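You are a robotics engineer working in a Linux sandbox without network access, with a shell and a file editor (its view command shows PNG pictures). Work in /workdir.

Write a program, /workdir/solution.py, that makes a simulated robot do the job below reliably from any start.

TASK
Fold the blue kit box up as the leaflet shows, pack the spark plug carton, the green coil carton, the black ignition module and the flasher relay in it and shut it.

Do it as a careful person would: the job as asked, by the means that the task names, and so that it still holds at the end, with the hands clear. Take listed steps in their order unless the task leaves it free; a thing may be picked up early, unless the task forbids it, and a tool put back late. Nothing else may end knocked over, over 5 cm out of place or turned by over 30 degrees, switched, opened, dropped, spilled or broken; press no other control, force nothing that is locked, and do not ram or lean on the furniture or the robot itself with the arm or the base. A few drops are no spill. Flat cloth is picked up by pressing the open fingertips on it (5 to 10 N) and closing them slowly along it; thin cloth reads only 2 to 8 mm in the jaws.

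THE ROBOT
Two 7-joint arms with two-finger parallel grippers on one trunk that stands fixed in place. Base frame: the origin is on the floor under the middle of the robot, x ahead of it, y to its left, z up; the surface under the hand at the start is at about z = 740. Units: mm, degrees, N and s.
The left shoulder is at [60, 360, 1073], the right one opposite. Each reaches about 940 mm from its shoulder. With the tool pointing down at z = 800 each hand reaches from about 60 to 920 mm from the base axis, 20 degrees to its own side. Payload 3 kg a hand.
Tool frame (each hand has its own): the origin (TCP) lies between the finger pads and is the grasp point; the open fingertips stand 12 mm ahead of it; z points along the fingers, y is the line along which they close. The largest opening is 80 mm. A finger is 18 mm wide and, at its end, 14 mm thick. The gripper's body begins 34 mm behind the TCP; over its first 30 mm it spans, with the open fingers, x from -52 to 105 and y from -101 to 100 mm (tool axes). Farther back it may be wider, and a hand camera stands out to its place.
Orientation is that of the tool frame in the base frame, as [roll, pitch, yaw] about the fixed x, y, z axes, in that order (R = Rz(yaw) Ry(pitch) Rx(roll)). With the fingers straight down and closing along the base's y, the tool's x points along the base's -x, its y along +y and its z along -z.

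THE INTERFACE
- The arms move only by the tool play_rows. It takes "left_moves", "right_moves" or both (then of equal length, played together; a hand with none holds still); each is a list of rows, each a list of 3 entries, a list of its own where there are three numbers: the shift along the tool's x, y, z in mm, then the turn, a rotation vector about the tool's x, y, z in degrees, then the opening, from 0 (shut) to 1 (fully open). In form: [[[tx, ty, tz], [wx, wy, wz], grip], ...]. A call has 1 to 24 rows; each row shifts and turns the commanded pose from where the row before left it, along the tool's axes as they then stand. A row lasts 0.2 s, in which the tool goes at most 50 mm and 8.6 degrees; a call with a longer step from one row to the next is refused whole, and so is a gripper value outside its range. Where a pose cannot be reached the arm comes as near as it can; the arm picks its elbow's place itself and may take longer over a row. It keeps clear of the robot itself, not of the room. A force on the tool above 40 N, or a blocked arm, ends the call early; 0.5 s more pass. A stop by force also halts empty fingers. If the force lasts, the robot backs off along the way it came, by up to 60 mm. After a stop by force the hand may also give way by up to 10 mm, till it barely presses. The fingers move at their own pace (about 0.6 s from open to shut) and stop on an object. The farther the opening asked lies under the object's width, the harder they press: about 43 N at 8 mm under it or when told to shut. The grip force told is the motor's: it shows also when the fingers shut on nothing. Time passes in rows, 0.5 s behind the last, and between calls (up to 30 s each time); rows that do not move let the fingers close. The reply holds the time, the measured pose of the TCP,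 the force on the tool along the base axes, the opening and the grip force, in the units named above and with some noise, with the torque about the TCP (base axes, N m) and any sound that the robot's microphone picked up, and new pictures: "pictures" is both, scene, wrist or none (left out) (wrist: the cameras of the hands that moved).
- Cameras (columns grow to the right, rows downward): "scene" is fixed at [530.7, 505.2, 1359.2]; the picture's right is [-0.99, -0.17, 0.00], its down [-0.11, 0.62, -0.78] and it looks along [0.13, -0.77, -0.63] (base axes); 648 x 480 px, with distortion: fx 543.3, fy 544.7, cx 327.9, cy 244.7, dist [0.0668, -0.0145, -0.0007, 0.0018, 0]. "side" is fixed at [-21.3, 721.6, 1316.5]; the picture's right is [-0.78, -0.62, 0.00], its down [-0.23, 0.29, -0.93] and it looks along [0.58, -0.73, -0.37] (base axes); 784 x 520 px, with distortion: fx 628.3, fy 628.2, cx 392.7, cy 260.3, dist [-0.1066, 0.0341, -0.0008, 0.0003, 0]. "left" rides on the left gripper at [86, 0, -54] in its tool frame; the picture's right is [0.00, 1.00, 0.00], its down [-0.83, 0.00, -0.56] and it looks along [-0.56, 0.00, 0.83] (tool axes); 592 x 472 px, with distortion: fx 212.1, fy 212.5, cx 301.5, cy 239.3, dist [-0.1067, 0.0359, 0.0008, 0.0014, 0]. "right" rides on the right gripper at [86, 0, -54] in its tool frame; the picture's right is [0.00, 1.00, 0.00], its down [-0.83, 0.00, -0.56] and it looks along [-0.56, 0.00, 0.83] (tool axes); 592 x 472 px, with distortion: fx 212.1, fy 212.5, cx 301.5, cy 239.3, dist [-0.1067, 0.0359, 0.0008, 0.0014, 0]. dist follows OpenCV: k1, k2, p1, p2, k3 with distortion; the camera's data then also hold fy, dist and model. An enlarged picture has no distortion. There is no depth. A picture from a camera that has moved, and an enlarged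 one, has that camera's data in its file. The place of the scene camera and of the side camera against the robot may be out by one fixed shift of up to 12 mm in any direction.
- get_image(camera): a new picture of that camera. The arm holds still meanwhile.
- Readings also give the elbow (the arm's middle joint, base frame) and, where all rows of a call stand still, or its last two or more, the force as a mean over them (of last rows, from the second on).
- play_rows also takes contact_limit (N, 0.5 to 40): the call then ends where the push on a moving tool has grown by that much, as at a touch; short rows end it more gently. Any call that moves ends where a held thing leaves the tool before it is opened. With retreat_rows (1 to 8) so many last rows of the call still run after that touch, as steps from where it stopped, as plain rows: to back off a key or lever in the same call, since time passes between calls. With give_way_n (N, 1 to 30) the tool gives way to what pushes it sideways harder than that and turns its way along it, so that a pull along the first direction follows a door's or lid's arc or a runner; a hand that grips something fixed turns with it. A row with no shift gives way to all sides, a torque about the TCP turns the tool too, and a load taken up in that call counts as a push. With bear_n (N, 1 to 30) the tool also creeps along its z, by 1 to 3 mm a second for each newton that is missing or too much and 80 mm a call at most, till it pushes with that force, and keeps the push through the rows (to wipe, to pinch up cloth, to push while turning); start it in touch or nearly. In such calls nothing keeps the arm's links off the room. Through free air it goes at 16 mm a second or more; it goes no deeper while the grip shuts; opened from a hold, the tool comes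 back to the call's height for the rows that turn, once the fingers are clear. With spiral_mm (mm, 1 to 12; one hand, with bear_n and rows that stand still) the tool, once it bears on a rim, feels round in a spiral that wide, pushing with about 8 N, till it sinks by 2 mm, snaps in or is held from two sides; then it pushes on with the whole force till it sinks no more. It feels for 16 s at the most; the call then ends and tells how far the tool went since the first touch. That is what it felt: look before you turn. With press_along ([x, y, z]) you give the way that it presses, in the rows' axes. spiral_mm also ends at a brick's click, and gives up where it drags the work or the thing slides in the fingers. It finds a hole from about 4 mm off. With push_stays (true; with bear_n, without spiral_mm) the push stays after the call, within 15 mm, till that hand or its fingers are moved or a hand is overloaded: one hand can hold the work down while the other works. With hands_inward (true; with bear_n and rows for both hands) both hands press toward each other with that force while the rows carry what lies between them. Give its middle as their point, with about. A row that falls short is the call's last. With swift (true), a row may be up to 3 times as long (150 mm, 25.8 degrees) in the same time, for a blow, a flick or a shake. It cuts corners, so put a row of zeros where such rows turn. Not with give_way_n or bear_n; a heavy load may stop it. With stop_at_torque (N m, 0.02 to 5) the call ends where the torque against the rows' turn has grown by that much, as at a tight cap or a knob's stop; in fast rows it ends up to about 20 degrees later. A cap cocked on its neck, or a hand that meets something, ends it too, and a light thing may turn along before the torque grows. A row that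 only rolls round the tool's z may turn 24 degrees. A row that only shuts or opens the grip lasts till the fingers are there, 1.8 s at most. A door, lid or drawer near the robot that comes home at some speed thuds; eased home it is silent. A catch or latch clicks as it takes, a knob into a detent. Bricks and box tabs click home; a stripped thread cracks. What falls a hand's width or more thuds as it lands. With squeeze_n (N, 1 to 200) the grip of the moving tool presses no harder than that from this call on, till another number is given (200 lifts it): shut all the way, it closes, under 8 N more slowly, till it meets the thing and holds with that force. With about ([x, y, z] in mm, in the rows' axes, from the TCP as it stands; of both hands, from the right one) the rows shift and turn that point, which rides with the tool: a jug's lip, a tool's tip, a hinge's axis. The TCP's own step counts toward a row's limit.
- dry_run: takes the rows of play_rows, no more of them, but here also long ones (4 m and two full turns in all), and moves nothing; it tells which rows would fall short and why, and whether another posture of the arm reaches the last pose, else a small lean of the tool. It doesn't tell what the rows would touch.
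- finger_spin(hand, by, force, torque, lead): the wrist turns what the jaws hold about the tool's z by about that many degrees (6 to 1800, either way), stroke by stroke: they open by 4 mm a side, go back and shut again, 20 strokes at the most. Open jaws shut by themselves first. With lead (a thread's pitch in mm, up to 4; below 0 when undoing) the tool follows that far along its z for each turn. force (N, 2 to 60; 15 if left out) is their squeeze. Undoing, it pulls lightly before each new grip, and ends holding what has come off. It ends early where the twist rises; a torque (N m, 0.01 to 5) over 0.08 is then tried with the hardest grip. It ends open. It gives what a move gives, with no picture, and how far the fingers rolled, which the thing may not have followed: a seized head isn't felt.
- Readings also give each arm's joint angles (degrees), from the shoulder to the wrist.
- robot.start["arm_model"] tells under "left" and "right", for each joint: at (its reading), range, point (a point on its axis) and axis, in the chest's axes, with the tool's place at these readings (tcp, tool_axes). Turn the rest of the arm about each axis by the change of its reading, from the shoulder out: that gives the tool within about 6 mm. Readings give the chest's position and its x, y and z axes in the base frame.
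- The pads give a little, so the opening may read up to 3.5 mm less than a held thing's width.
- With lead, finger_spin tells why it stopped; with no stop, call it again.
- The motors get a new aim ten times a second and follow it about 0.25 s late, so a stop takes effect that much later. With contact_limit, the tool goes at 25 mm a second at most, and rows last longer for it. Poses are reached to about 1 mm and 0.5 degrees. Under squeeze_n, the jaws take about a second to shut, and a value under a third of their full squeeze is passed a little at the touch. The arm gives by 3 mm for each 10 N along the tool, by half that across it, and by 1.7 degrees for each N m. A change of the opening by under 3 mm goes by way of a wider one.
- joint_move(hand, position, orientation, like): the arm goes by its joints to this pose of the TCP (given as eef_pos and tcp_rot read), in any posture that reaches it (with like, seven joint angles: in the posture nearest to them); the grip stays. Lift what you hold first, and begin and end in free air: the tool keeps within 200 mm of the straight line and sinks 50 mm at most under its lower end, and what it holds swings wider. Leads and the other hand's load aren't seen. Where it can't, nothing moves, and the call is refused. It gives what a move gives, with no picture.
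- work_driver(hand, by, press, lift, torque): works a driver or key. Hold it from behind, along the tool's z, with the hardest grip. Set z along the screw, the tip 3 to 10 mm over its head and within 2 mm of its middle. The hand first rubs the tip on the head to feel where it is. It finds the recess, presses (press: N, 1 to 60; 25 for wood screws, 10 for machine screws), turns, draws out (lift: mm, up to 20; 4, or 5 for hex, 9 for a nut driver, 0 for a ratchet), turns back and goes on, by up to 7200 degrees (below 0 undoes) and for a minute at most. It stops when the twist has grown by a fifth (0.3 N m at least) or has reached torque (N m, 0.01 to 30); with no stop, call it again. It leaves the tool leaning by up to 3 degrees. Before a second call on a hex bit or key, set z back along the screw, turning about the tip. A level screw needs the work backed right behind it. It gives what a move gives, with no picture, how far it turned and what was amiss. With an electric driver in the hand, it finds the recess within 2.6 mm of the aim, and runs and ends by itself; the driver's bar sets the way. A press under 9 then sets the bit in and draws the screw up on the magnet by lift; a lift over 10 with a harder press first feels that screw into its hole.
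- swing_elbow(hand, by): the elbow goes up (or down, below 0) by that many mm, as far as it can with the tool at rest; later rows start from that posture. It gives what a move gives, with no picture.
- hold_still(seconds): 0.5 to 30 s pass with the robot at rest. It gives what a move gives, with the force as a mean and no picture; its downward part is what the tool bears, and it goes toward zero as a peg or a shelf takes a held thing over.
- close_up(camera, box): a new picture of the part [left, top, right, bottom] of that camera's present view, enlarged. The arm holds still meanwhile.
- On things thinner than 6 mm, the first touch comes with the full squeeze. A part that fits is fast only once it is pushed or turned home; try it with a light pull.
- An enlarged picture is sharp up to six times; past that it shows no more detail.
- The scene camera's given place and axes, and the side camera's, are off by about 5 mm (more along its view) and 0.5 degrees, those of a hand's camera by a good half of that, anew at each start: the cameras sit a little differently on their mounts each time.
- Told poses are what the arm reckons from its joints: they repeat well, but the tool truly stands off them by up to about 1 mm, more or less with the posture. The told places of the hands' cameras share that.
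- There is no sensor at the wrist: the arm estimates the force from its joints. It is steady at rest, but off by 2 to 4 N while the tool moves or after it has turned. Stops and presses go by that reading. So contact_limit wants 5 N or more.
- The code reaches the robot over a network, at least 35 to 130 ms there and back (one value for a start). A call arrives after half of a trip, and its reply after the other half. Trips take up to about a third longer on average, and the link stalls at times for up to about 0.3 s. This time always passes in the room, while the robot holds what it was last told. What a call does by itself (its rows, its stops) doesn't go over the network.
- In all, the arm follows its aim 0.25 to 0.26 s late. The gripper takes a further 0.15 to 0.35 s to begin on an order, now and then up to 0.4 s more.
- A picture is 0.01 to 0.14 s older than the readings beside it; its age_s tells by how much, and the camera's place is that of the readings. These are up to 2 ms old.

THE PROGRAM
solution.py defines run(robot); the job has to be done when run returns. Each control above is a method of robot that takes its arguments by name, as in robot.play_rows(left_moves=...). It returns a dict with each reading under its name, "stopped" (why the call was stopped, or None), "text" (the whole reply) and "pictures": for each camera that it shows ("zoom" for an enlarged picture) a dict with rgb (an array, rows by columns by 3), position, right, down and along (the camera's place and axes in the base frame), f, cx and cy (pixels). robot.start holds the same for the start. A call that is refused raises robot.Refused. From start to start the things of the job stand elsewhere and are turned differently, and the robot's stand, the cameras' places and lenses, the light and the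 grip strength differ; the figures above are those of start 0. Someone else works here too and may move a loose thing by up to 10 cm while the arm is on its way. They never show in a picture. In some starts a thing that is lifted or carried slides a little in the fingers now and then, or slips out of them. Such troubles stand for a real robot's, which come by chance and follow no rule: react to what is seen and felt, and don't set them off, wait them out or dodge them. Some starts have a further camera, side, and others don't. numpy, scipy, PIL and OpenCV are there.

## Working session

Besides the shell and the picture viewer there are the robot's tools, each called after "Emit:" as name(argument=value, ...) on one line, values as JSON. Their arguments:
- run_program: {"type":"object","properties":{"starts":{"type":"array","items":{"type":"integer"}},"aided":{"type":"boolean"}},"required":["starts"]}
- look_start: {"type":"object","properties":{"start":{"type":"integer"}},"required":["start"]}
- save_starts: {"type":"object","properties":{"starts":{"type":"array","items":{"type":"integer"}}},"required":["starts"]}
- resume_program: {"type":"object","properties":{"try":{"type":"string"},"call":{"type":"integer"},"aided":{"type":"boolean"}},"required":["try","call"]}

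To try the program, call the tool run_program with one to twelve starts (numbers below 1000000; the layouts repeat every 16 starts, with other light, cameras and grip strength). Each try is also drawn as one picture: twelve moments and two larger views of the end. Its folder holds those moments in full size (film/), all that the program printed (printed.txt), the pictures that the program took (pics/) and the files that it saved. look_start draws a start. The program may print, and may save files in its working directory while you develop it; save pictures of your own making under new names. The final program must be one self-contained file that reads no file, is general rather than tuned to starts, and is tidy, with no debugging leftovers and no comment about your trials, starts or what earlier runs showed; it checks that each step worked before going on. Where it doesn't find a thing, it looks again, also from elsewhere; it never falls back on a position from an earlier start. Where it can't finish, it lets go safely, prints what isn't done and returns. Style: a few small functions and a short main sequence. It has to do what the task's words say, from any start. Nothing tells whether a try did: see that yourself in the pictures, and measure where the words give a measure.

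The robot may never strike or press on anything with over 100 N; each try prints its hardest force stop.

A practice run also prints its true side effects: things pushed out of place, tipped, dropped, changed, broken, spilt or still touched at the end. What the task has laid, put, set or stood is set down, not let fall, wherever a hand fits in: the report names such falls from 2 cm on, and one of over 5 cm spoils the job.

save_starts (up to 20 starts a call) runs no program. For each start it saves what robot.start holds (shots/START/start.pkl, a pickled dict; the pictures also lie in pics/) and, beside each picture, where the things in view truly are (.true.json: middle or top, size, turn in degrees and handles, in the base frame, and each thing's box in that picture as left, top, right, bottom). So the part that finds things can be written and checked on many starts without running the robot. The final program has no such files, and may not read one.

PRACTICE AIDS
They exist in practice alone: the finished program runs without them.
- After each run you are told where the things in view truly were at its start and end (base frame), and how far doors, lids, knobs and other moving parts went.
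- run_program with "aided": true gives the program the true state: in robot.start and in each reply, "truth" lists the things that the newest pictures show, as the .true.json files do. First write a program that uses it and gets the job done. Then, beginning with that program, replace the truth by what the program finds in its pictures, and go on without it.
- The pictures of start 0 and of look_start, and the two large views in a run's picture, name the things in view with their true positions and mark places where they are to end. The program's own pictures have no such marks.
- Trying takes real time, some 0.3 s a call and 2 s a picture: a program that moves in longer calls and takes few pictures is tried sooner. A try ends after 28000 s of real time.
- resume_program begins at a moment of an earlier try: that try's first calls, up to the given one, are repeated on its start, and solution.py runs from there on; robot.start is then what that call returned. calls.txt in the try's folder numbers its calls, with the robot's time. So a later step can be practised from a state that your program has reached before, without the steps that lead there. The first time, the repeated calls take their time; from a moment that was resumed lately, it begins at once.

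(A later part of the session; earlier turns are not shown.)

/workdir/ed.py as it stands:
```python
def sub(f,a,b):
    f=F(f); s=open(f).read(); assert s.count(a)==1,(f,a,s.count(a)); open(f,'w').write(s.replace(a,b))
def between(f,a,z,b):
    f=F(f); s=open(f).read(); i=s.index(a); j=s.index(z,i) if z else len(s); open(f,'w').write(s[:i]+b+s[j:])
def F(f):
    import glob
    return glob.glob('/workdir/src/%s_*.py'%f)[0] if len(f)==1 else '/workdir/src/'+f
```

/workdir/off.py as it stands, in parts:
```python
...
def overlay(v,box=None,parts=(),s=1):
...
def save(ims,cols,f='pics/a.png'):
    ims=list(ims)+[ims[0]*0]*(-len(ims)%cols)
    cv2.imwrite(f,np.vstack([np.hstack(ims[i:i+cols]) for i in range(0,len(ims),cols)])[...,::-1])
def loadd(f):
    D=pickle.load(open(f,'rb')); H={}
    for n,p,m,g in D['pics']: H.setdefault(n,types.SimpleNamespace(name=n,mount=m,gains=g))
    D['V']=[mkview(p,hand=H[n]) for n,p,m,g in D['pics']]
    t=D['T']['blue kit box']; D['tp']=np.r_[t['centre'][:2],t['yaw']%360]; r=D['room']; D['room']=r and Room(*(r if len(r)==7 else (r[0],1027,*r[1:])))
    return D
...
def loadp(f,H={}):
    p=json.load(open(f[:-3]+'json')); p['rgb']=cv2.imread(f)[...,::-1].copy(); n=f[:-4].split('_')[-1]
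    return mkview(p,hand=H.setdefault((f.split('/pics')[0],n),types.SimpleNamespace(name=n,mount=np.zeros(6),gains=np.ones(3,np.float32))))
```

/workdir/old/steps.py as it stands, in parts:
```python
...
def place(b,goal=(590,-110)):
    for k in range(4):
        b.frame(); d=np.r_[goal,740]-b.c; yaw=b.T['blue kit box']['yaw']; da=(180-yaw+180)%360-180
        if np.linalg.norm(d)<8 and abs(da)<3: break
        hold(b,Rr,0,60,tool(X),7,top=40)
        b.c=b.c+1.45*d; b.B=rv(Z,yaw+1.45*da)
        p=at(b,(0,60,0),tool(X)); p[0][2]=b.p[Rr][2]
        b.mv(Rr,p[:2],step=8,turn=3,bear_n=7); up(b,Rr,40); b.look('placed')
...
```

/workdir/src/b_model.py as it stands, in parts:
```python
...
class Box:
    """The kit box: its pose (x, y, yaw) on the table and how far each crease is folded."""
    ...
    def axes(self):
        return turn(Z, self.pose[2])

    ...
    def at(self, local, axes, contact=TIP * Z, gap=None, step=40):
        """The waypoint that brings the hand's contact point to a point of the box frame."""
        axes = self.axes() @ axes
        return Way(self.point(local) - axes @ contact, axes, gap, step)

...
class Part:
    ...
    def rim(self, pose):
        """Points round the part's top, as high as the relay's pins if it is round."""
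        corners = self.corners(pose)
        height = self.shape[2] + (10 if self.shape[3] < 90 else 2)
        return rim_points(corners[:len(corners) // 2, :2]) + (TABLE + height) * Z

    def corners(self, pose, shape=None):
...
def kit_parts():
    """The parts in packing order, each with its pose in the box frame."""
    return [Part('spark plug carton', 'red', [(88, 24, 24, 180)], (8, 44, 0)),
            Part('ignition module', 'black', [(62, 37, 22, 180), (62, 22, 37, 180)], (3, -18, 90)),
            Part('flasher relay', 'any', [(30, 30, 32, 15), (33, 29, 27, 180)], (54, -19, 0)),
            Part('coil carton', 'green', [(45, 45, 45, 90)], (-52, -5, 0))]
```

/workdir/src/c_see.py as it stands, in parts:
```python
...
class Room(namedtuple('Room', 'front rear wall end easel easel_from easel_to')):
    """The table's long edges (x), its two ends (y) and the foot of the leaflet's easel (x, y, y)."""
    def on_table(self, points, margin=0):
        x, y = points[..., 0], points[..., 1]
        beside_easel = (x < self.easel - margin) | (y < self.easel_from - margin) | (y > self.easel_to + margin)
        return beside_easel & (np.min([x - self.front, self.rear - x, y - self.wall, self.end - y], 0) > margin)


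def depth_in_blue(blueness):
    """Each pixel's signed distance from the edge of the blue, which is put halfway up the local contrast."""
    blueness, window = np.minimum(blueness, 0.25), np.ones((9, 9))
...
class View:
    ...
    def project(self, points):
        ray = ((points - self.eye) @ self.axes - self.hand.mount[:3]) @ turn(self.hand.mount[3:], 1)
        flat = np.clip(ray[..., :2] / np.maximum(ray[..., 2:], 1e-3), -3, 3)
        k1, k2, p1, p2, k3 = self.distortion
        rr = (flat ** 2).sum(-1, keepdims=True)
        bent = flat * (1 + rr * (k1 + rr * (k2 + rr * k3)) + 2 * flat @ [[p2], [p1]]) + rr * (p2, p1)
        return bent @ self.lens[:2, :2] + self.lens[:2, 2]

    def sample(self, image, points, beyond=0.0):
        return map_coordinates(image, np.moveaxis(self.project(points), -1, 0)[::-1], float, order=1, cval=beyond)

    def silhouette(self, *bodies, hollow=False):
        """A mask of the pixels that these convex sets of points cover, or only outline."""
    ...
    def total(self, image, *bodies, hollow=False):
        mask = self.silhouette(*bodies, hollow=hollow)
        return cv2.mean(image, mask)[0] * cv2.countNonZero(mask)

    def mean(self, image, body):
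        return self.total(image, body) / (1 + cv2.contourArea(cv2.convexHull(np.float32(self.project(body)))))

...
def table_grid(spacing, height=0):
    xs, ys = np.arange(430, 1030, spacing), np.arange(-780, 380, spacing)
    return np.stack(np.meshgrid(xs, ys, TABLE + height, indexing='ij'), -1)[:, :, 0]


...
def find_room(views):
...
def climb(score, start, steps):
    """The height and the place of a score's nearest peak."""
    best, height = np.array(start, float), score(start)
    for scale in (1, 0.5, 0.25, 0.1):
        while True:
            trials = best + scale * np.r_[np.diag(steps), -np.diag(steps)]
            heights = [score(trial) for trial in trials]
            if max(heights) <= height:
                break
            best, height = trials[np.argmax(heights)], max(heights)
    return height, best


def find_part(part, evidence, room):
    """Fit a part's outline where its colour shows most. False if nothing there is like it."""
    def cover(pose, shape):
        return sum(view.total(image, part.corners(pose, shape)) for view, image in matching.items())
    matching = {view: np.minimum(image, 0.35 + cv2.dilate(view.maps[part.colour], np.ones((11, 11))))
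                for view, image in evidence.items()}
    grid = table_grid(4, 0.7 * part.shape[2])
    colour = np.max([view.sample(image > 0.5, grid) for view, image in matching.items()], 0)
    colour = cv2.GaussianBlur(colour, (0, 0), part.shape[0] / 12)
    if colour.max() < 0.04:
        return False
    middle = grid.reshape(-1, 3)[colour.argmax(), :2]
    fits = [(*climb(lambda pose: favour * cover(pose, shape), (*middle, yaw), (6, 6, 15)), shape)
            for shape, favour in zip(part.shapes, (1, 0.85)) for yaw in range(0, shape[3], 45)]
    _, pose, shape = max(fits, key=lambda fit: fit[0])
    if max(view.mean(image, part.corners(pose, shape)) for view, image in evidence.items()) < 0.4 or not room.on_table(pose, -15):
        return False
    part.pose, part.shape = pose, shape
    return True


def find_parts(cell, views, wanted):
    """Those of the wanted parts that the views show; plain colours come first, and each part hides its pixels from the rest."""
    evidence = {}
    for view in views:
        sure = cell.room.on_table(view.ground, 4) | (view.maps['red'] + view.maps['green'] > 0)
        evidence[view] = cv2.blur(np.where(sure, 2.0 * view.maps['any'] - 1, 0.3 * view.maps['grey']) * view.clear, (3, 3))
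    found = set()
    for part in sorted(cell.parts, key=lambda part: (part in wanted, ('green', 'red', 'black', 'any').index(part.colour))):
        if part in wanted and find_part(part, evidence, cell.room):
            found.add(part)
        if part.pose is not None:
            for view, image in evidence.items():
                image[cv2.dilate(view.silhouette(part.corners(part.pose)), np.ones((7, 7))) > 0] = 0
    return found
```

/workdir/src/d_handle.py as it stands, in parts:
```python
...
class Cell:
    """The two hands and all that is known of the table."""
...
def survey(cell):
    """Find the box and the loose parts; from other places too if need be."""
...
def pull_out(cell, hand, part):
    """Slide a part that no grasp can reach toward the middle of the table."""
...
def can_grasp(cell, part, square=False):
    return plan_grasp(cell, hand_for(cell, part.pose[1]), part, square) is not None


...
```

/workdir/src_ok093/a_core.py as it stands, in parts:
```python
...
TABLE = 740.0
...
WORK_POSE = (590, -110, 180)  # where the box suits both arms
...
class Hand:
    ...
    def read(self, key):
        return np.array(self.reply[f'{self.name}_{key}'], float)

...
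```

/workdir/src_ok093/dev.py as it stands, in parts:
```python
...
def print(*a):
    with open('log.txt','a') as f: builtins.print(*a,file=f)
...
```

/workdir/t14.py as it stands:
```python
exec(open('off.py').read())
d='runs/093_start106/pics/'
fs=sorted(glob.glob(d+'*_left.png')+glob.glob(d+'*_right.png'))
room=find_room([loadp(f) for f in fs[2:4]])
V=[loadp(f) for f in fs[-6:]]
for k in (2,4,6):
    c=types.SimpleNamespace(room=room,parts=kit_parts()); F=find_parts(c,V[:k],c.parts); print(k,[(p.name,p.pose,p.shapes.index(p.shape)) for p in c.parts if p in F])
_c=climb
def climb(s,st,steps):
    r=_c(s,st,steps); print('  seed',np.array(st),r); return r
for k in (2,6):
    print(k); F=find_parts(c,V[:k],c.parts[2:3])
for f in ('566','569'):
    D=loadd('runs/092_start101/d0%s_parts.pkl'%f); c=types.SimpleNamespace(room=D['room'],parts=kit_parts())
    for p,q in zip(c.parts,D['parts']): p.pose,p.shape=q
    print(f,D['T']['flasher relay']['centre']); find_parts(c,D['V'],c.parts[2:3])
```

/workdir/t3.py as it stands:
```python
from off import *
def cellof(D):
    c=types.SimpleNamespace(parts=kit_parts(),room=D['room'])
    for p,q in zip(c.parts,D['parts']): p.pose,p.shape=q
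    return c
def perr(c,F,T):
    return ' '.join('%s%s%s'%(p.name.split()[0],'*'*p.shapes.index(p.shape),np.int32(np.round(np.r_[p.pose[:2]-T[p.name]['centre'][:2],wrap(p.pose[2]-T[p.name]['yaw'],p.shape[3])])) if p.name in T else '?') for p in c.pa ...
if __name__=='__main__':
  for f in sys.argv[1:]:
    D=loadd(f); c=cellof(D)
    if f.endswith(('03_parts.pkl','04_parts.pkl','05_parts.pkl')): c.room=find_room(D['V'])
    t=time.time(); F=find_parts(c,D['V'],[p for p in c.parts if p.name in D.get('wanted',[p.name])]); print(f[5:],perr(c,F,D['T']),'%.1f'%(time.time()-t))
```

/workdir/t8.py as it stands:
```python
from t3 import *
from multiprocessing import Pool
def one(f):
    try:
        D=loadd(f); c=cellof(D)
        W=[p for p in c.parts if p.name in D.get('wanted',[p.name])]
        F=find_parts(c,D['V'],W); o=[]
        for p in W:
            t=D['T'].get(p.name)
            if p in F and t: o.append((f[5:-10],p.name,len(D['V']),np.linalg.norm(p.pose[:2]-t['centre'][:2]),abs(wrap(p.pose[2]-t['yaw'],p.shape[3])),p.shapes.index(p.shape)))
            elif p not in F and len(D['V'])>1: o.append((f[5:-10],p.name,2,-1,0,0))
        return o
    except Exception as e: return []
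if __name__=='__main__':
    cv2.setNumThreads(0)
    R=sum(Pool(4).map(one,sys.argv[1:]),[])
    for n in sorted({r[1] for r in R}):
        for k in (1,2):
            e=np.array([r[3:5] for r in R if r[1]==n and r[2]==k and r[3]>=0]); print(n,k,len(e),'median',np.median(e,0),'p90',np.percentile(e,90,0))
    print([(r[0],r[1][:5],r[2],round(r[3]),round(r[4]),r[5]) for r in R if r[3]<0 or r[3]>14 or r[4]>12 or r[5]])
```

View /workdir/pics/a.png

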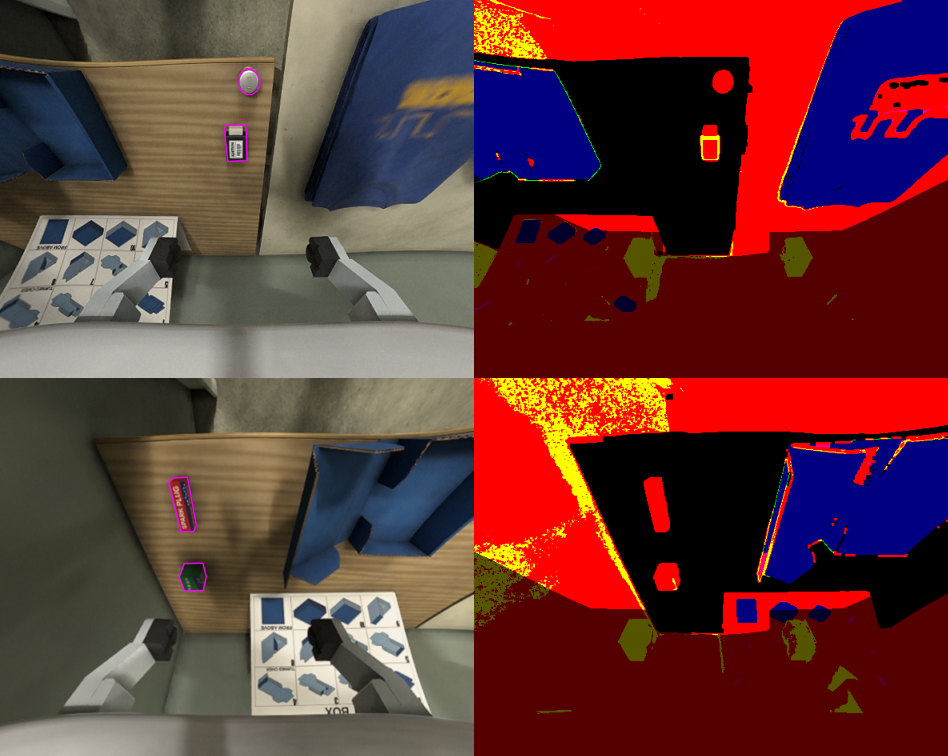

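```bash
cd /workdir && cat > e1.py <<'E'
from ed import *
between('c','def find_part(part','def find_parts(','''def colour_peaks(part, matching, room):
    """The few places on the table where most pixels match the part."""
    grid = table_grid(4, 0.7 * part.shape[2])
    colour = np.max([view.sample(image > 0.5, grid) for view, image in matching.items()], 0) * room.on_table(grid, -20)
    colour = cv2.GaussianBlur(colour, (0, 0), part.shape[0] / 12)
    peaks = (colour == cv2.dilate(colour, np.ones((15, 15)))) & (colour > 0.03 + colour.max() / 4)
    return grid[peaks][np.argsort(-colour[peaks])[:4], :2]


def find_part(part, evidence, room):
    """Fit a part's outline wherever its colour shows, and keep the best fit. False if nothing is like it."""
    def cover(pose, shape):
        return sum(view.total(image, part.corners(pose, shape)) for view, image in matching.items())

    def shares(fit):
        return [view.mean(image, part.corners(*fit)) for view, image in matching.items()]
    matching = {view: np.minimum(image, 0.35 + cv2.dilate(view.maps[part.colour], np.ones((11, 11))))
                for view, image in evidence.items()}
    fits = []
    for middle in colour_peaks(part, matching, room):
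        climbs = [(*climb(lambda pose: favour * cover(pose, shape), (*middle, yaw), (6, 6, 15)), shape)
                  for shape, favour in zip(part.shapes, (1, 0.85)) for yaw in range(0, shape[3], 45)]
        fit = max(climbs, key=lambda climbed: climbed[0])[1:]
        if max(shares(fit)) > 0.4 and room.on_table(fit[0], -15):
            fits.append(fit)
        LOG.append((part.name,fit[0],max(shares(fit)),sum(shares(fit))))
    part.pose, part.shape = max(fits, key=lambda fit: sum(shares(fit)), default=(part.pose, part.shape))
    return bool(fits)


''')
sub('c',"""        sure = cell.room.on_table(view.ground, 4) | (view.maps['red'] + view.maps['green'] > 0)
""","""        table = cell.room.on_table(view.ground, 4) & (view.silhouette(cell.room.leaflet()) == 0)
        sure = table | (view.maps['red'] + view.maps['green'] > 0)
""")
sub('c',"""0) > margin)
""","""0) > margin)

    def leaflet(self):
        return np.array([(self.easel + z / 4, y, TABLE + z) for y in (self.easel_from, self.easel_to) for z in (0, 150)])
""")
E
python3 e1.py; echo 'LOG=[]' >> off.py
cat > t15.py <<'E'
from t3 import *
from multiprocessing import Pool
def one(f):
    D=loadd(f); c=cellof(D); LOG.clear(); t0=time.time()
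    W=[p for p in c.parts if p.name in D.get('wanted',[p.name])]
    F=find_parts(c,D['V'],W); o=[]
    for n,p,m,s in LOG:
        if n in D['T']: o.append((f[5:-10],n[:5],len(D['V']),np.linalg.norm(p[:2]-D['T'][n]['centre'][:2]),m,s,any(q.pose is p for q in W),np.int32(p[:2]),time.time()-t0))
    for p in W:
        if p not in F and len(D['V'])>1: print('NOT',f,p.name)
    return o
if __name__=='__main__':
    cv2.setNumThreads(0)
    R=sum(Pool(2).map(one,sys.argv[1:]),[]); print('time',np.percentile([r[8] for r in R],[50,100]))
    for n in sorted({r[1] for r in R}):
        for k in (1,2):
            a=[r[4] for r in R if r[1]==n and r[2]==k and r[3]<14]; b=[r[4] for r in R if r[1]==n and r[2]==k and r[3]>=14]
            print(n,k,len(a),np.percentile(a,[0,5,50]),'false',len(b),b and np.percentile(b,[50,95,100]))
    for r in R:
        if r[3]>=14 and r[4]>0.35: print(r[:3],np.array(r[3:6]),*r[6:8])
E
time python3 t15.py runs/09*/d*_parts.pkl | head -60; python3 t14.py | head -3
```

```text
NOT runs/092_start101/d0569_parts.pkl flasher relay
NOT runs/092_start101/d0604_parts.pkl flasher relay
time [1.28 3.14]
coil  1 29 [0.01 0.04 0.78] false 1 [0.03 0.03 0.03]
coil  2 154 [0.77 0.87 0.94] false 0 []
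flash 1 26 [0.27 0.59 0.89] false 40 [0.06 0.24 0.27]
flash 2 148 [0.07 0.59 0.8 ] false 296 [0.01 0.33 0.43]
ignit 1 18 [0.44 0.45 0.58] false 7 [0.04 0.13 0.13]
ignit 2 135 [0.42 0.44 0.58] false 68 [0.   0.28 0.29]
spark 1 22 [0.18 0.39 0.92] false 0 []
spark 2 127 [0.87 0.89 0.93] false 0 []
('092_start100/d0010', 'flash', 2) [781.85   0.38   0.38] False [ 489 -613]
('092_start100/d0035', 'flash', 2) [787.79   0.35   0.35] False [ 489 -619]
('092_start100/d0055', 'flash', 2) [827.28   0.35   0.35] False [ 488 -619]
('092_start100/d0075', 'flash', 2) [823.29   0.35   0.35] False [ 488 -615]
('092_start100/d0191', 'flash', 2) [808.77   0.43   0.43] False [ 490 -600]
('092_start100/d0281', 'flash', 2) [817.94   0.37   0.37] False [ 485 -609]
('092_start97/d0649', 'flash', 2) [290.73   0.35   0.37] False [494 -96]
2 [('spark plug carton', array([ 587. , -160.9,    1.5]), 0), ('ignition module', array([776.5, 143.2,  22.5]), 0), ('coil carton', array([ 768. , -537.5,    0. ]), 0)]
4 [('spark plug carton', array([ 586.1 , -159.9 ,    2.25]), 0), ('ignition module', array([779.5, 145. ,  15. ]), 0), ('coil carton', array([ 771.1, -539. ,    0. ]), 0)]
6 [('spark plug carton', array([ 585.5 , -160.  ,    3.75]), 0), ('ignition module', array([779.5 , 146.5 ,  12.75]), 0), ('flasher relay', array([754.4, 117. ,   4.5]), 0), ('coil carton', array([ 771.5, -538.9,    0. ]), 0)]
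real	2m8.192s
user	4m10.139s
sys	0m3.867s
```

```bash
cd /workdir && cat > e1.py <<'E'
from ed import *
sub('c',"part.corners(*fit)) for view, image in matching.items()]","part.corners(*fit)) for view, image in evidence.items()]")
sub('c',"room.on_table(fit[0], -15)","room.on_table(fit[0], -8)")
E
python3 e1.py; ls runs | cut -c1-3 | uniq | tr '\n' ' '; ls runs/08*/d*_parts.pkl | wc -l; ls runs/0[5-8]*/d00[01]?_parts.pkl | wc -l; time python3 t15.py runs/09*/d*_parts.pkl | head -60; python3 t14.py | head -3
```

```text
002 003 004 005 006 007 008 009 010 011 012 013 014 015 016 017 018 019 020 021 022 023 024 025 026 027 028 029 030 031 032 033 034 035 036 037 038 039 040 041 042 043 044 045 046 047 048 049 050 051 052 053 054 055 056 057 058 059 060 061 062 063 064 065 066 067 068 069 070 071 072 073 074 075 076 077 078 079 080 081 082 083 084 085 086 087 088 089 090 091 092 093 209
41
NOT runs/092_start101/d0569_parts.pkl flasher relay
NOT runs/092_start101/d0604_parts.pkl flasher relay
time [1.27 3.53]
coil  1 29 [0.01 0.04 0.82] false 1 [0.05 0.05 0.05]
coil  2 154 [0.78 0.87 0.95] false 0 []
flash 1 26 [0.27 0.59 0.89] false 40 [0.06 0.24 0.27]
flash 2 148 [0.07 0.59 0.8 ] false 296 [0.01 0.33 0.43]
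ignit 1 18 [0.5  0.62 0.76] false 7 [0.06 0.14 0.15]
ignit 2 135 [0.52 0.55 0.65] false 68 [0.   0.28 0.29]
spark 1 22 [0.18 0.39 0.94] false 0 []
spark 2 127 [0.87 0.9  0.93] false 0 []
('092_start100/d0010', 'flash', 2) [781.85   0.38   0.38] False [ 489 -613]
('092_start100/d0035', 'flash', 2) [787.79   0.35   0.35] False [ 489 -619]
('092_start100/d0055', 'flash', 2) [827.28   0.35   0.35] False [ 488 -619]
('092_start100/d0075', 'flash', 2) [823.29   0.35   0.35] False [ 488 -615]
('092_start100/d0191', 'flash', 2) [808.77   0.43   0.43] False [ 490 -600]
('092_start100/d0281', 'flash', 2) [817.94   0.37   0.37] False [ 485 -609]
('092_start97/d0649', 'flash', 2) [290.73   0.35   0.37] False [494 -96]
2 [('spark plug carton', array([ 587. , -160.9,    1.5]), 0), ('ignition module', array([776.5, 143.2,  22.5]), 0), ('coil carton', array([ 768. , -537.5,    0. ]), 0)]
4 [('spark plug carton', array([ 586.1 , -159.9 ,    2.25]), 0), ('ignition module', array([779.5, 145. ,  15. ]), 0), ('coil carton', array([ 771.1, -539. ,    0. ]), 0)]
6 [('spark plug carton', array([ 585.5 , -160.  ,    3.75]), 0), ('ignition module', array([779.5 , 146.5 ,  12.75]), 0), ('flasher relay', array([754.4, 117. ,   4.5]), 0), ('coil carton', array([ 771.5, -538.9,    0. ]), 0)]
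real	2m13.825s
user	4m14.583s
sys	0m3.569s
```

```bash
cd /workdir && cat > t16.py <<'E'
exec(open('off.py').read())
for d in sorted(glob.glob('runs/09[23]_*')):
    fs=sorted(glob.glob(d+'/pics/*_left.png')+glob.glob(d+'/pics/*_right.png'))
    V=[loadp(f) for f in fs[2:4]]; room=find_room(V); c=types.SimpleNamespace(room=room,parts=kit_parts()); F=find_parts(c,V,c.parts)
    print(d[9:],np.int32(room),*[p.pose is not None and np.int32(p.pose) for p in c.parts])
E
python3 t16.py; time python3 t15.py runs/08*/d*_parts.pkl 2>&1| tail -40
```

```text
start100 [ 499 1027 -648  261  845 -388   79] [ 809 -502   37] [764 196 -86] [597 158  18] [ 649 -491    6]
start101 [ 499 1027 -642  258  842 -421   46] [ 602 -472   24] [626 178 -52] [571  80 -11] [ 768 -482   45]
start104 [ 505 1027 -693  210  863 -334  133] [ 877 -512    1] [593 140  48] [752 149   6] [ 659 -500  -27]
start105 [ 505 1027 -639  252  869 -517  -50] [ 731 -511   67] [678 175  56] [548 125   2] [ 574 -546   -9]
start107 [ 502 1027 -642  258  839 -460   13] [ 674 -526   45] [546 184  56] [634 168  24] [ 780 -440   -3]
start109 [ 502 1027 -645  261  830 -439   34] [ 627 -487    2] [642 177 -33] [782 122  15] [ 757 -540  -15]
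start96 [ 502 1027 -690  210  857 -430   37] [ 598 -518   41] [571 106  87] [809  71   3] [ 796 -541    0]
start97 [ 499 1027 -693  213  845 -499  -20] [ 726 -533   65] [590  88 -26] [665 100  17] [ 730 -639   17]
start102 [ 499 1027 -693  207  863 -505  -32] [ 590 -547   61] [604 145   9] [756  -7  15] [ 706 -536   22]
start103 [ 499 1027 -642  255  860 -403   67] [ 725 -548  -30] [640 241  75] [540 205  -3] [ 609 -487  -23]
start106 [ 499 1027 -684  204  839 -463   10] [ 640 -544   11] [883 132 -22] [769  37  22] [ 743 -513   -7]
start108 [ 499 1027 -636  261  839 -334  133] [ 770 -410   52] [715 222 -22] [551 162  26] [ 681 -591   30]
start110 [ 499 1027 -696  213  833 -412   70] False [682 121  30] [ 546 -626   22] [ 649 -562   24]
start111 [ 502 1027 -639  252  836 -364  106] [ 646 -560   -3] [584 173 -81] [681 182  -7] [ 630 -442   41]
start98 [ 502 1027 -648  255  863 -406   67] [ 527 -241   72] [841 172  45] [ 541 -116   -7] [ 762 -473    3]
start99 [ 505 1027 -690  213  848 -493  -17] [ 729 -517   88] [547 129 -48] [690 128   0] [ 732 -621  -39]
NOT runs/084_start7/d0507_parts.pkl flasher relay
NOT runs/084_start10/d0273_parts.pkl ignition module
NOT runs/086_start12/d0197_parts.pkl ignition module
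NOT runs/086_start12/d0202_parts.pkl ignition module
NOT runs/086_start12/d0211_parts.pkl ignition module
NOT runs/086_start12/d0215_parts.pkl ignition module
time [1.33 2.64]
coil  1 18 [0.01 0.59 0.8 ] false 0 []
coil  2 146 [0.78 0.85 0.95] false 0 []
flash 1 18 [0.16 0.17 0.88] false 23 [0.06 0.16 0.31]
flash 2 142 [0.4  0.56 0.71] false 296 [0.08 0.33 0.58]
ignit 1 12 [0.48 0.5  0.77] false 5 [0.07 0.11 0.12]
ignit 2 135 [0.38 0.47 0.59] false 74 [0.03 0.39 0.63]
spark 1 12 [0.65 0.74 0.93] false 0 []
spark 2 128 [0.86 0.87 0.93] false 0 []
('084_start10/d0094', 'flash', 2) [211.23   0.4    0.61] False [860 -71]
('084_start12/d0447', 'ignit', 2) [15.21  0.63  0.63] True [710 236]
('084_start12/d0592', 'ignit', 2) [15.21  0.59  0.59] True [710 236]
('084_start12/d0916', 'flash', 2) [135.07   0.58  -0.25] True [648  -7]
('084_start12/d0975', 'flash', 2) [126.81   0.46  -0.25] True [645   4]
('084_start15/d0044', 'flash', 2) [219.64   0.37   0.67] False [834  25]
('084_start3/d0075', 'flash', 2) [239.64   0.37   0.37] False [909 222]
('084_start3/d0168', 'flash', 2) [233.85   0.43   0.43] False [905 215]
('084_start3/d0392', 'flash', 2) [203.49   0.36   0.36] False [872 216]
('084_start6/d0258', 'flash', 2) [334.34   0.37   0.37] False [495 -95]
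('084_start6/d0375', 'flash', 2) [333.49   0.38   0.39] False [497 -95]
('086_start12/d0194', 'ignit', 2) [59.85  0.52  0.18] True [ 608 -170]
('086_start12/d0208', 'ignit', 2) [55.58  0.48  0.24] True [ 610 -166]
real	1m59.905s
user	3m52.721s
sys	0m2.611s
```

```bash
cd /workdir && cat > t17.py <<'E'
from t3 import *
ims=[]
def crop(v,c,at):
    a=overlay(v,None,c.parts); b=np.dstack([v.maps['any']*255,(v.maps['black']|v.maps['red'])*255,v.clear*c.room.on_table(v.ground,4)*(v.silhouette(c.room.leaflet())==0)*128]).astype(np.uint8)
    s=60; q=np.int32(np.clip(v.project(np.array([*at[:2],755.])),s,(592-s,472-s)))
    ims.extend(cv2.resize(i[q[1]-s:q[1]+s,q[0]-s:q[0]+s],(240,240),interpolation=cv2.INTER_NEAREST) for i in (a,b))
d='runs/093_start110'
fs=sorted(glob.glob(d+'/pics/*_left.png')+glob.glob(d+'/pics/*_right.png')); print(fs[2:8])
V=[loadp(f) for f in fs[2:4]]; room=find_room(V); c=types.SimpleNamespace(room=room,parts=kit_parts()); F=find_parts(c,V,c.parts); print([l for l in LOG if l[2]>.2])
crop(V[1],c,(546,-626))
for f,n in (('084_start12/d0447',1),('084_start12/d0916',2),('086_start12/d0194',1),('084_start7/d0507',2),('084_start10/d0273',1)):
    D=loadd('runs/%s_parts.pkl'%f); c=cellof(D); LOG.clear(); find_parts(c,D['V'],[p for p in c.parts if p.name in D['wanted']]); t=D['T'][c.parts[n].name]
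    print(f,t['centre'],c.parts[n].name in D['fresh'],[l for l in LOG if l[0]==c.parts[n].name and l[2]>.2]); crop(D['V'][0],c,t['centre'])
save(ims,4)
E
python3 t17.py
```

```text
['runs/093_start110/pics/011_left.png', 'runs/093_start110/pics/012_right.png', 'runs/093_start110/pics/018_left.png', 'runs/093_start110/pics/044_left.png', 'runs/093_start110/pics/045_right.png', 'runs/093_start110/pics/065_left.png']
[('coil carton', array([ 649. , -562.4,   24. ]), 0.924112621475713, 0.924112621475713), ('spark plug carton', array([ 492.  , -701.5 ,  -50.25]), 0.2942993579280387, 0.2942993579280387), ('ignition module', array([682.6, 121.8,  30. ]), 0.4949850907303678, 0.4949850907303678), ('flasher relay', array([ 546. , -626.1,   22.5]), 0.8800494508579249, 0.8800494508579249), ('flasher relay', array([606. , 101. ,  22.5]), 0.6403185713124591, 0.6403185713124591)]
084_start12/d0447 [713.0, 221.0, 751.0] True [('ignition module', array([710.5 , 236.  ,  80.25]), 0.6252933800292113, 0.6252933800292113), ('ignition module', array([487.  , -74.4 , 116.25]), 0.22072834893028093, 0.22504035811758985)]
084_start12/d0916 [551.0, 87.0, 762.0] True [('flasher relay', array([648. ,  -7. , 127.5]), 0.5793566253867498, -0.2509959762833206), ('flasher relay', array([531. ,  81.5,  -1.5]), 0.27133172027459646, 0.27133172027459646)]
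086_start12/d0194 [602.0, -111.0, 753.0] True [('ignition module', array([ 608.5, -170.5,   37.5]), 0.5204763375735714, 0.1813316011842338), ('ignition module', array([ 875.5, -269. ,   90. ]), 0.20053366465135564, 0.2676798094325563)]
084_start7/d0507 [537.0, 203.0, 760.0] True [('flasher relay', array([533.9 , 203.4 ,   9.75]), 0.39755828492400996, 0.39755828492400996)]
084_start10/d0273 [884.0, 132.0, 751.0] True [('ignition module', array([891. , 135. ,  -7.5]), 0.38392517538131954, 0.38392517538131954)]
```

View /workdir/pics/a.png

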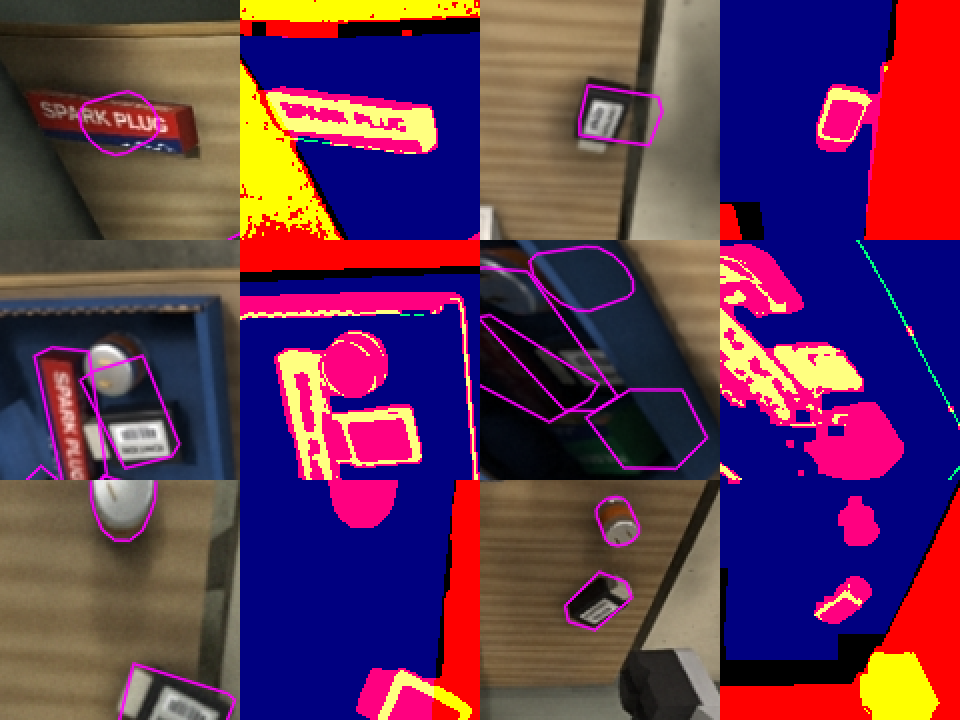

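```bash
cd /workdir && cat > t18.py <<'E'
exec(open('off.py').read())
d='runs/093_start110'
fs=sorted(glob.glob(d+'/pics/*_left.png')+glob.glob(d+'/pics/*_right.png'))
V=[loadp(f) for f in fs[2:4]]; room=find_room(V); c=types.SimpleNamespace(room=room,parts=kit_parts())
_c=climb
def climb(s,st,steps):
    r=_c(s,st,steps); print('  seed',np.array(st),s(st),r); return r
F=find_parts(c,V,c.parts[:1])
p=c.parts[0]
for v in V: print(v.project(p.corners(LOG[0][1])))
E
python3 t18.py
```

```text
  seed [ 546. -628.    0.] -759.6777777777778 (1926.9666666664702, array([ 492.  , -701.5 ,  -50.25]))
  seed [ 546. -628.   45.] 121.35555555555578 (1867.7555555555534, array([ 546., -631.,   81.]))
  seed [ 546. -628.   90.] 1451.8444444444444 (1867.7555555555534, array([ 546., -631.,   81.]))
  seed [ 546. -628.  135.] -510.1111111111112 (1867.7555555555534, array([ 546., -631.,   81.]))
[[-1785.52  -307.24]
 [-1734.06  -229.13]
 [-1942.44  -520.47]
 [-2056.85  -664.52]
 [-1779.88  -298.97]
 [-1725.82  -215.97]
 [-1950.64  -531.01]
 [-2079.65  -692.62]]
[[ 30.64  82.88]
 [ 62.17 104.82]
 [ 78.45  39.57]
 [ 36.62   2.18]
 [  1.95  81.29]
 [ 41.49 106.85]
 [ 53.85  34.2 ]
 [ -1.8  -13.03]]
```

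```bash
cd /workdir && cat > e1.py <<'E'
from ed import *
between('c','def find_part(part','def find_parts(','''def find_part(part, evidence, room):
    """Fit a part's outline wherever its colour shows, and keep the best fit. False if nothing is like it."""
    def cover(pose, shape):
        return sum(view.total(image, part.corners(pose, shape)) for view, image in matching.items())

    def shares(fit):
        return [view.mean(image, part.corners(*fit)) for view, image in evidence.items()]
    matching = {view: np.minimum(image, 0.35 + cv2.dilate(view.maps[part.colour], np.ones((11, 11))))
                for view, image in evidence.items()}
    candidates = []
    for middle in colour_peaks(part, matching, room):
        fits = [(climb(lambda pose: cover(pose, shape), (*middle, yaw), (6, 6, 15)), shape)
                for shape in part.shapes for yaw in range(0, shape[3], 45)]
        fits = [fit for fit in fits if max(shares(fit)) > 0.4 and room.on_table(fit[0], -8)]
        if fits:
            candidates.append(max(fits, key=lambda fit: cover(*fit) - 0.15 * abs(cover(*fit)) * part.shapes.index(fit[1])))
    part.pose, part.shape = max(candidates, key=lambda fit: sum(shares(fit)), default=(part.pose, part.shape))
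    return bool(candidates)


''')
sub('c','''    """The height and the place of a score's nearest peak."""''','''    """The place of a score's nearest peak."""''')
sub('c','    return height, best','    return best')
E
python3 e1.py; python3 t16.py | grep -E 'start1(10|06|03)'; python3 t14.py | head -3; time python3 t8.py runs/09*/d*_parts.pkl runs/08[5-9]*/d*_parts.pkl
```

```text
start103 [ 499 1027 -642  255  860 -403   67] [ 725 -548  -30] [640 241  75] [540 205  -3] [ 609 -487  -23]
start106 [ 499 1027 -684  204  839 -463   10] [ 640 -544   11] [883 132 -22] [769  37  22] [ 743 -513   -7]
start110 [ 499 1027 -696  213  833 -412   70] [ 546 -631   81] [682 121  30] [606 101  22] [ 649 -562   24]
2 [('spark plug carton', array([ 587. , -160.9,    1.5]), 0), ('ignition module', array([776.5, 143.2,  22.5]), 0), ('coil carton', array([ 768. , -537.5,    0. ]), 0)]
4 [('spark plug carton', array([ 586.1 , -159.9 ,    2.25]), 0), ('ignition module', array([779.5, 145. ,  15. ]), 0), ('coil carton', array([ 771.1, -539. ,    0. ]), 0)]
6 [('spark plug carton', array([ 585.5 , -160.  ,    3.75]), 0), ('ignition module', array([779.5 , 146.5 ,  12.75]), 0), ('flasher relay', array([754.4, 117. ,   4.5]), 0), ('coil carton', array([ 771.5, -538.9,    0. ]), 0)]
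coil carton 1 25 median [2.04 1.  ] p90 [4.36 1.8 ]
coil carton 2 154 median [2.5 1.5] p90 [5.59 3.75]
flasher relay 1 25 median [1.6  3.75] p90 [4.17 6.  ]
flasher relay 2 146 median [2.66 3.75] p90 [5.7  6.75]
ignition module 1 18 median [2.39 1.  ] p90 [4.02 2.1 ]
ignition module 2 137 median [2.45 2.25] p90 [6.69 6.5 ]
spark plug carton 1 20 median [1.63 0.62] p90 [5.39 1.25]
spark plug carton 2 127 median [2.24 0.  ] p90 [5.26 1.  ]
[('092_start101/d0569', 'flash', 2, -1, 0, 0), ('092_start101/d0604', 'flash', 2, -1, 0, 0), ('092_start105/d0479', 'ignit', 2, 3, 13, 0), ('086_start12/d0194', 'ignit', 2, 60, 54, 1), ('086_start12/d0197', 'ignit', 2, -1, 0, 0), ('086_start12/d0202', 'ignit', 2, -1, 0, 0), ('086_start12/d0208', 'ignit', 2, 56, 61, 1), ('086_start12/d0211', 'ignit', 2, -1, 0, 0), ('086_start12/d0215', 'ignit', 2, -1, 0, 0)]
real	2m19.583s
user	4m21.759s
sys	0m3.717s
```

```bash
cd /workdir && cat > e1.py <<'E'
from ed import *
sub('c','''        if fits:
''','''        if fits:  # to count as tipped over, a part must fit clearly better so
''')
E
python3 e1.py; cat > t19.py <<'E'
exec(open('off.py').read())
class H(Hand):
    def __init__(s,n): s.name=n; s.side=1 if n=='left' else -1
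    def reaches(s,way): return np.linalg.norm(way.place - 300 * way.axes[:, 2] - np.array([60, 360 * s.side, 1073])) < 770
c=Cell.__new__(Cell); c.left,c.right=c.hands=H('left'),H('right'); c.box=Box(WORK_POSE); c.parts=kit_parts(); c.room=Room(499,1027,-680,220,845,-430,37)
for p in c.parts: p.pose=np.array([3000.,0,0])
for p in (c.parts[0],c.parts[3],c.parts[1]):
    print(p.name)
    for y in (range(-660,-390,15) if p is not c.parts[1] else range(-10,200,30)):
        row=''
        for x in range(560,1000,30):
            n=0;m=0
            for yaw in range(0,180,20):
                p.pose=np.array([x,y,yaw],float)
                if not c.room.on_table(p.corners(p.pose),0).all(): continue
                m+=1; n+=not can_grasp(c,p)
            row+=' ' if not m else '.' if not n else str(n)
        print('%5d'%y,row)
    p.pose=np.array([3000.,0,0])
print('      '+''.join(str(x//100) for x in range(560,1000,30)))
E
time python3 t19.py
```

```text
spark plug carton
 -660 111111111111111
 -645 333333333333333
 -630 555555555899999
 -615 333333334599999
 -600 111111223455999
 -585 111111113445799
 -570 .........334569
 -555 ..........13459
 -540 ..........14479
 -525 ..........45999
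 -510 ..........35999
 -495 .........235999
 -480 .........135999
 -465 .........143333
 -450 .........431111
 -435 ........142    
 -420 ........231    
 -405 ........22     
coil carton
 -660                
 -645 999999999999999
 -630 ........1799999
 -615 .........199999
 -600 ..........11999
 -585 ............499
 -570 .............29
 -555 .............19
 -540 .............29
 -525 ...........2699
 -510 ...........1999
 -495 ...........1999
 -480 ...........9999
 -465 ..........99999
 -450 ..........1    
 -435 ..........     
 -420 ..........     
 -405 .........      
ignition module
  -10 .........      
   20 .........2     
   50 .........11    
   80 ..........29999
  110 ............799
  140 ............269
  170 .............29
      556667778888999
real	1m47.083s
user	1m47.105s
sys	0m0.076s
```

```bash
cd /workdir && cat mx; cat x1.py | head -30
```

```text
#!/bin/bash
# mx experiment_file : builds solution.py with an experiment (defines exp(c))
cd /workdir; cat src/[a-f]_*.py src/arms.py src/dev.py xlib.py $1 > solution.py
cat >> solution.py <<'F'
def run(robot):
    global SPY,CELL
    SPY=Spy(robot); CELL=c=Cell(SPY)
    try: exp(c)
    except Exception: print(traceback.format_exc()[-700:])
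F
python3 -c "import solution"
def exp(c):
    load(c,'/workdir/runs/086_start12/state9.pkl'); c.parts=[]; survey(c); box,left,right=c.box,c.left,c.right
    def R(tag):
        p=tp(c,('left','scene','right')); print(tag,p,' '.join('%s=%.0f'%(SHORT[n],SPY.fresh[n]['now']) for n in ('back wall','lid','flap') if n in SPY.fresh),left.read('ft_force'),right.read('ft_force'))
    g=globals(); P=play; T=tuck_flap
    def pl(*a,**k):
        r=P(*a,**k); R(''.join(h.name[0] for h in a[0])); return r
    def tf(*a):
        g['play']=pl; T(*a); g['play']=P
    g['tuck_flap']=tf
    shut_lid(c); R('end')
```

```bash
cd /workdir
cat > x2.py <<'E'
def exp(c):
    survey(c); g=globals()
    for part in (c.parts[0],c.parts[3]):
        try:
            room=part.rim(part.pose)[:,1].min()-c.room.wall; print('gap to wall',part.name,room)
            if room>110: continue
            D=drag; g['drag']=lambda h,w,s,f: D(h,w,np.array([0,-max(0,min(room-25,w.place[1]-c.room.wall-62))]),f)
            try: pull_out(c,c.right,part)
            finally: g['drag']=D
            survey(c); print('graspable',can_grasp(c,part))
            pull_out(c,c.right,part); survey(c)
        except Trouble as e: print('trouble',e)
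E
./mx x2.py
```

```text
(no output)
```

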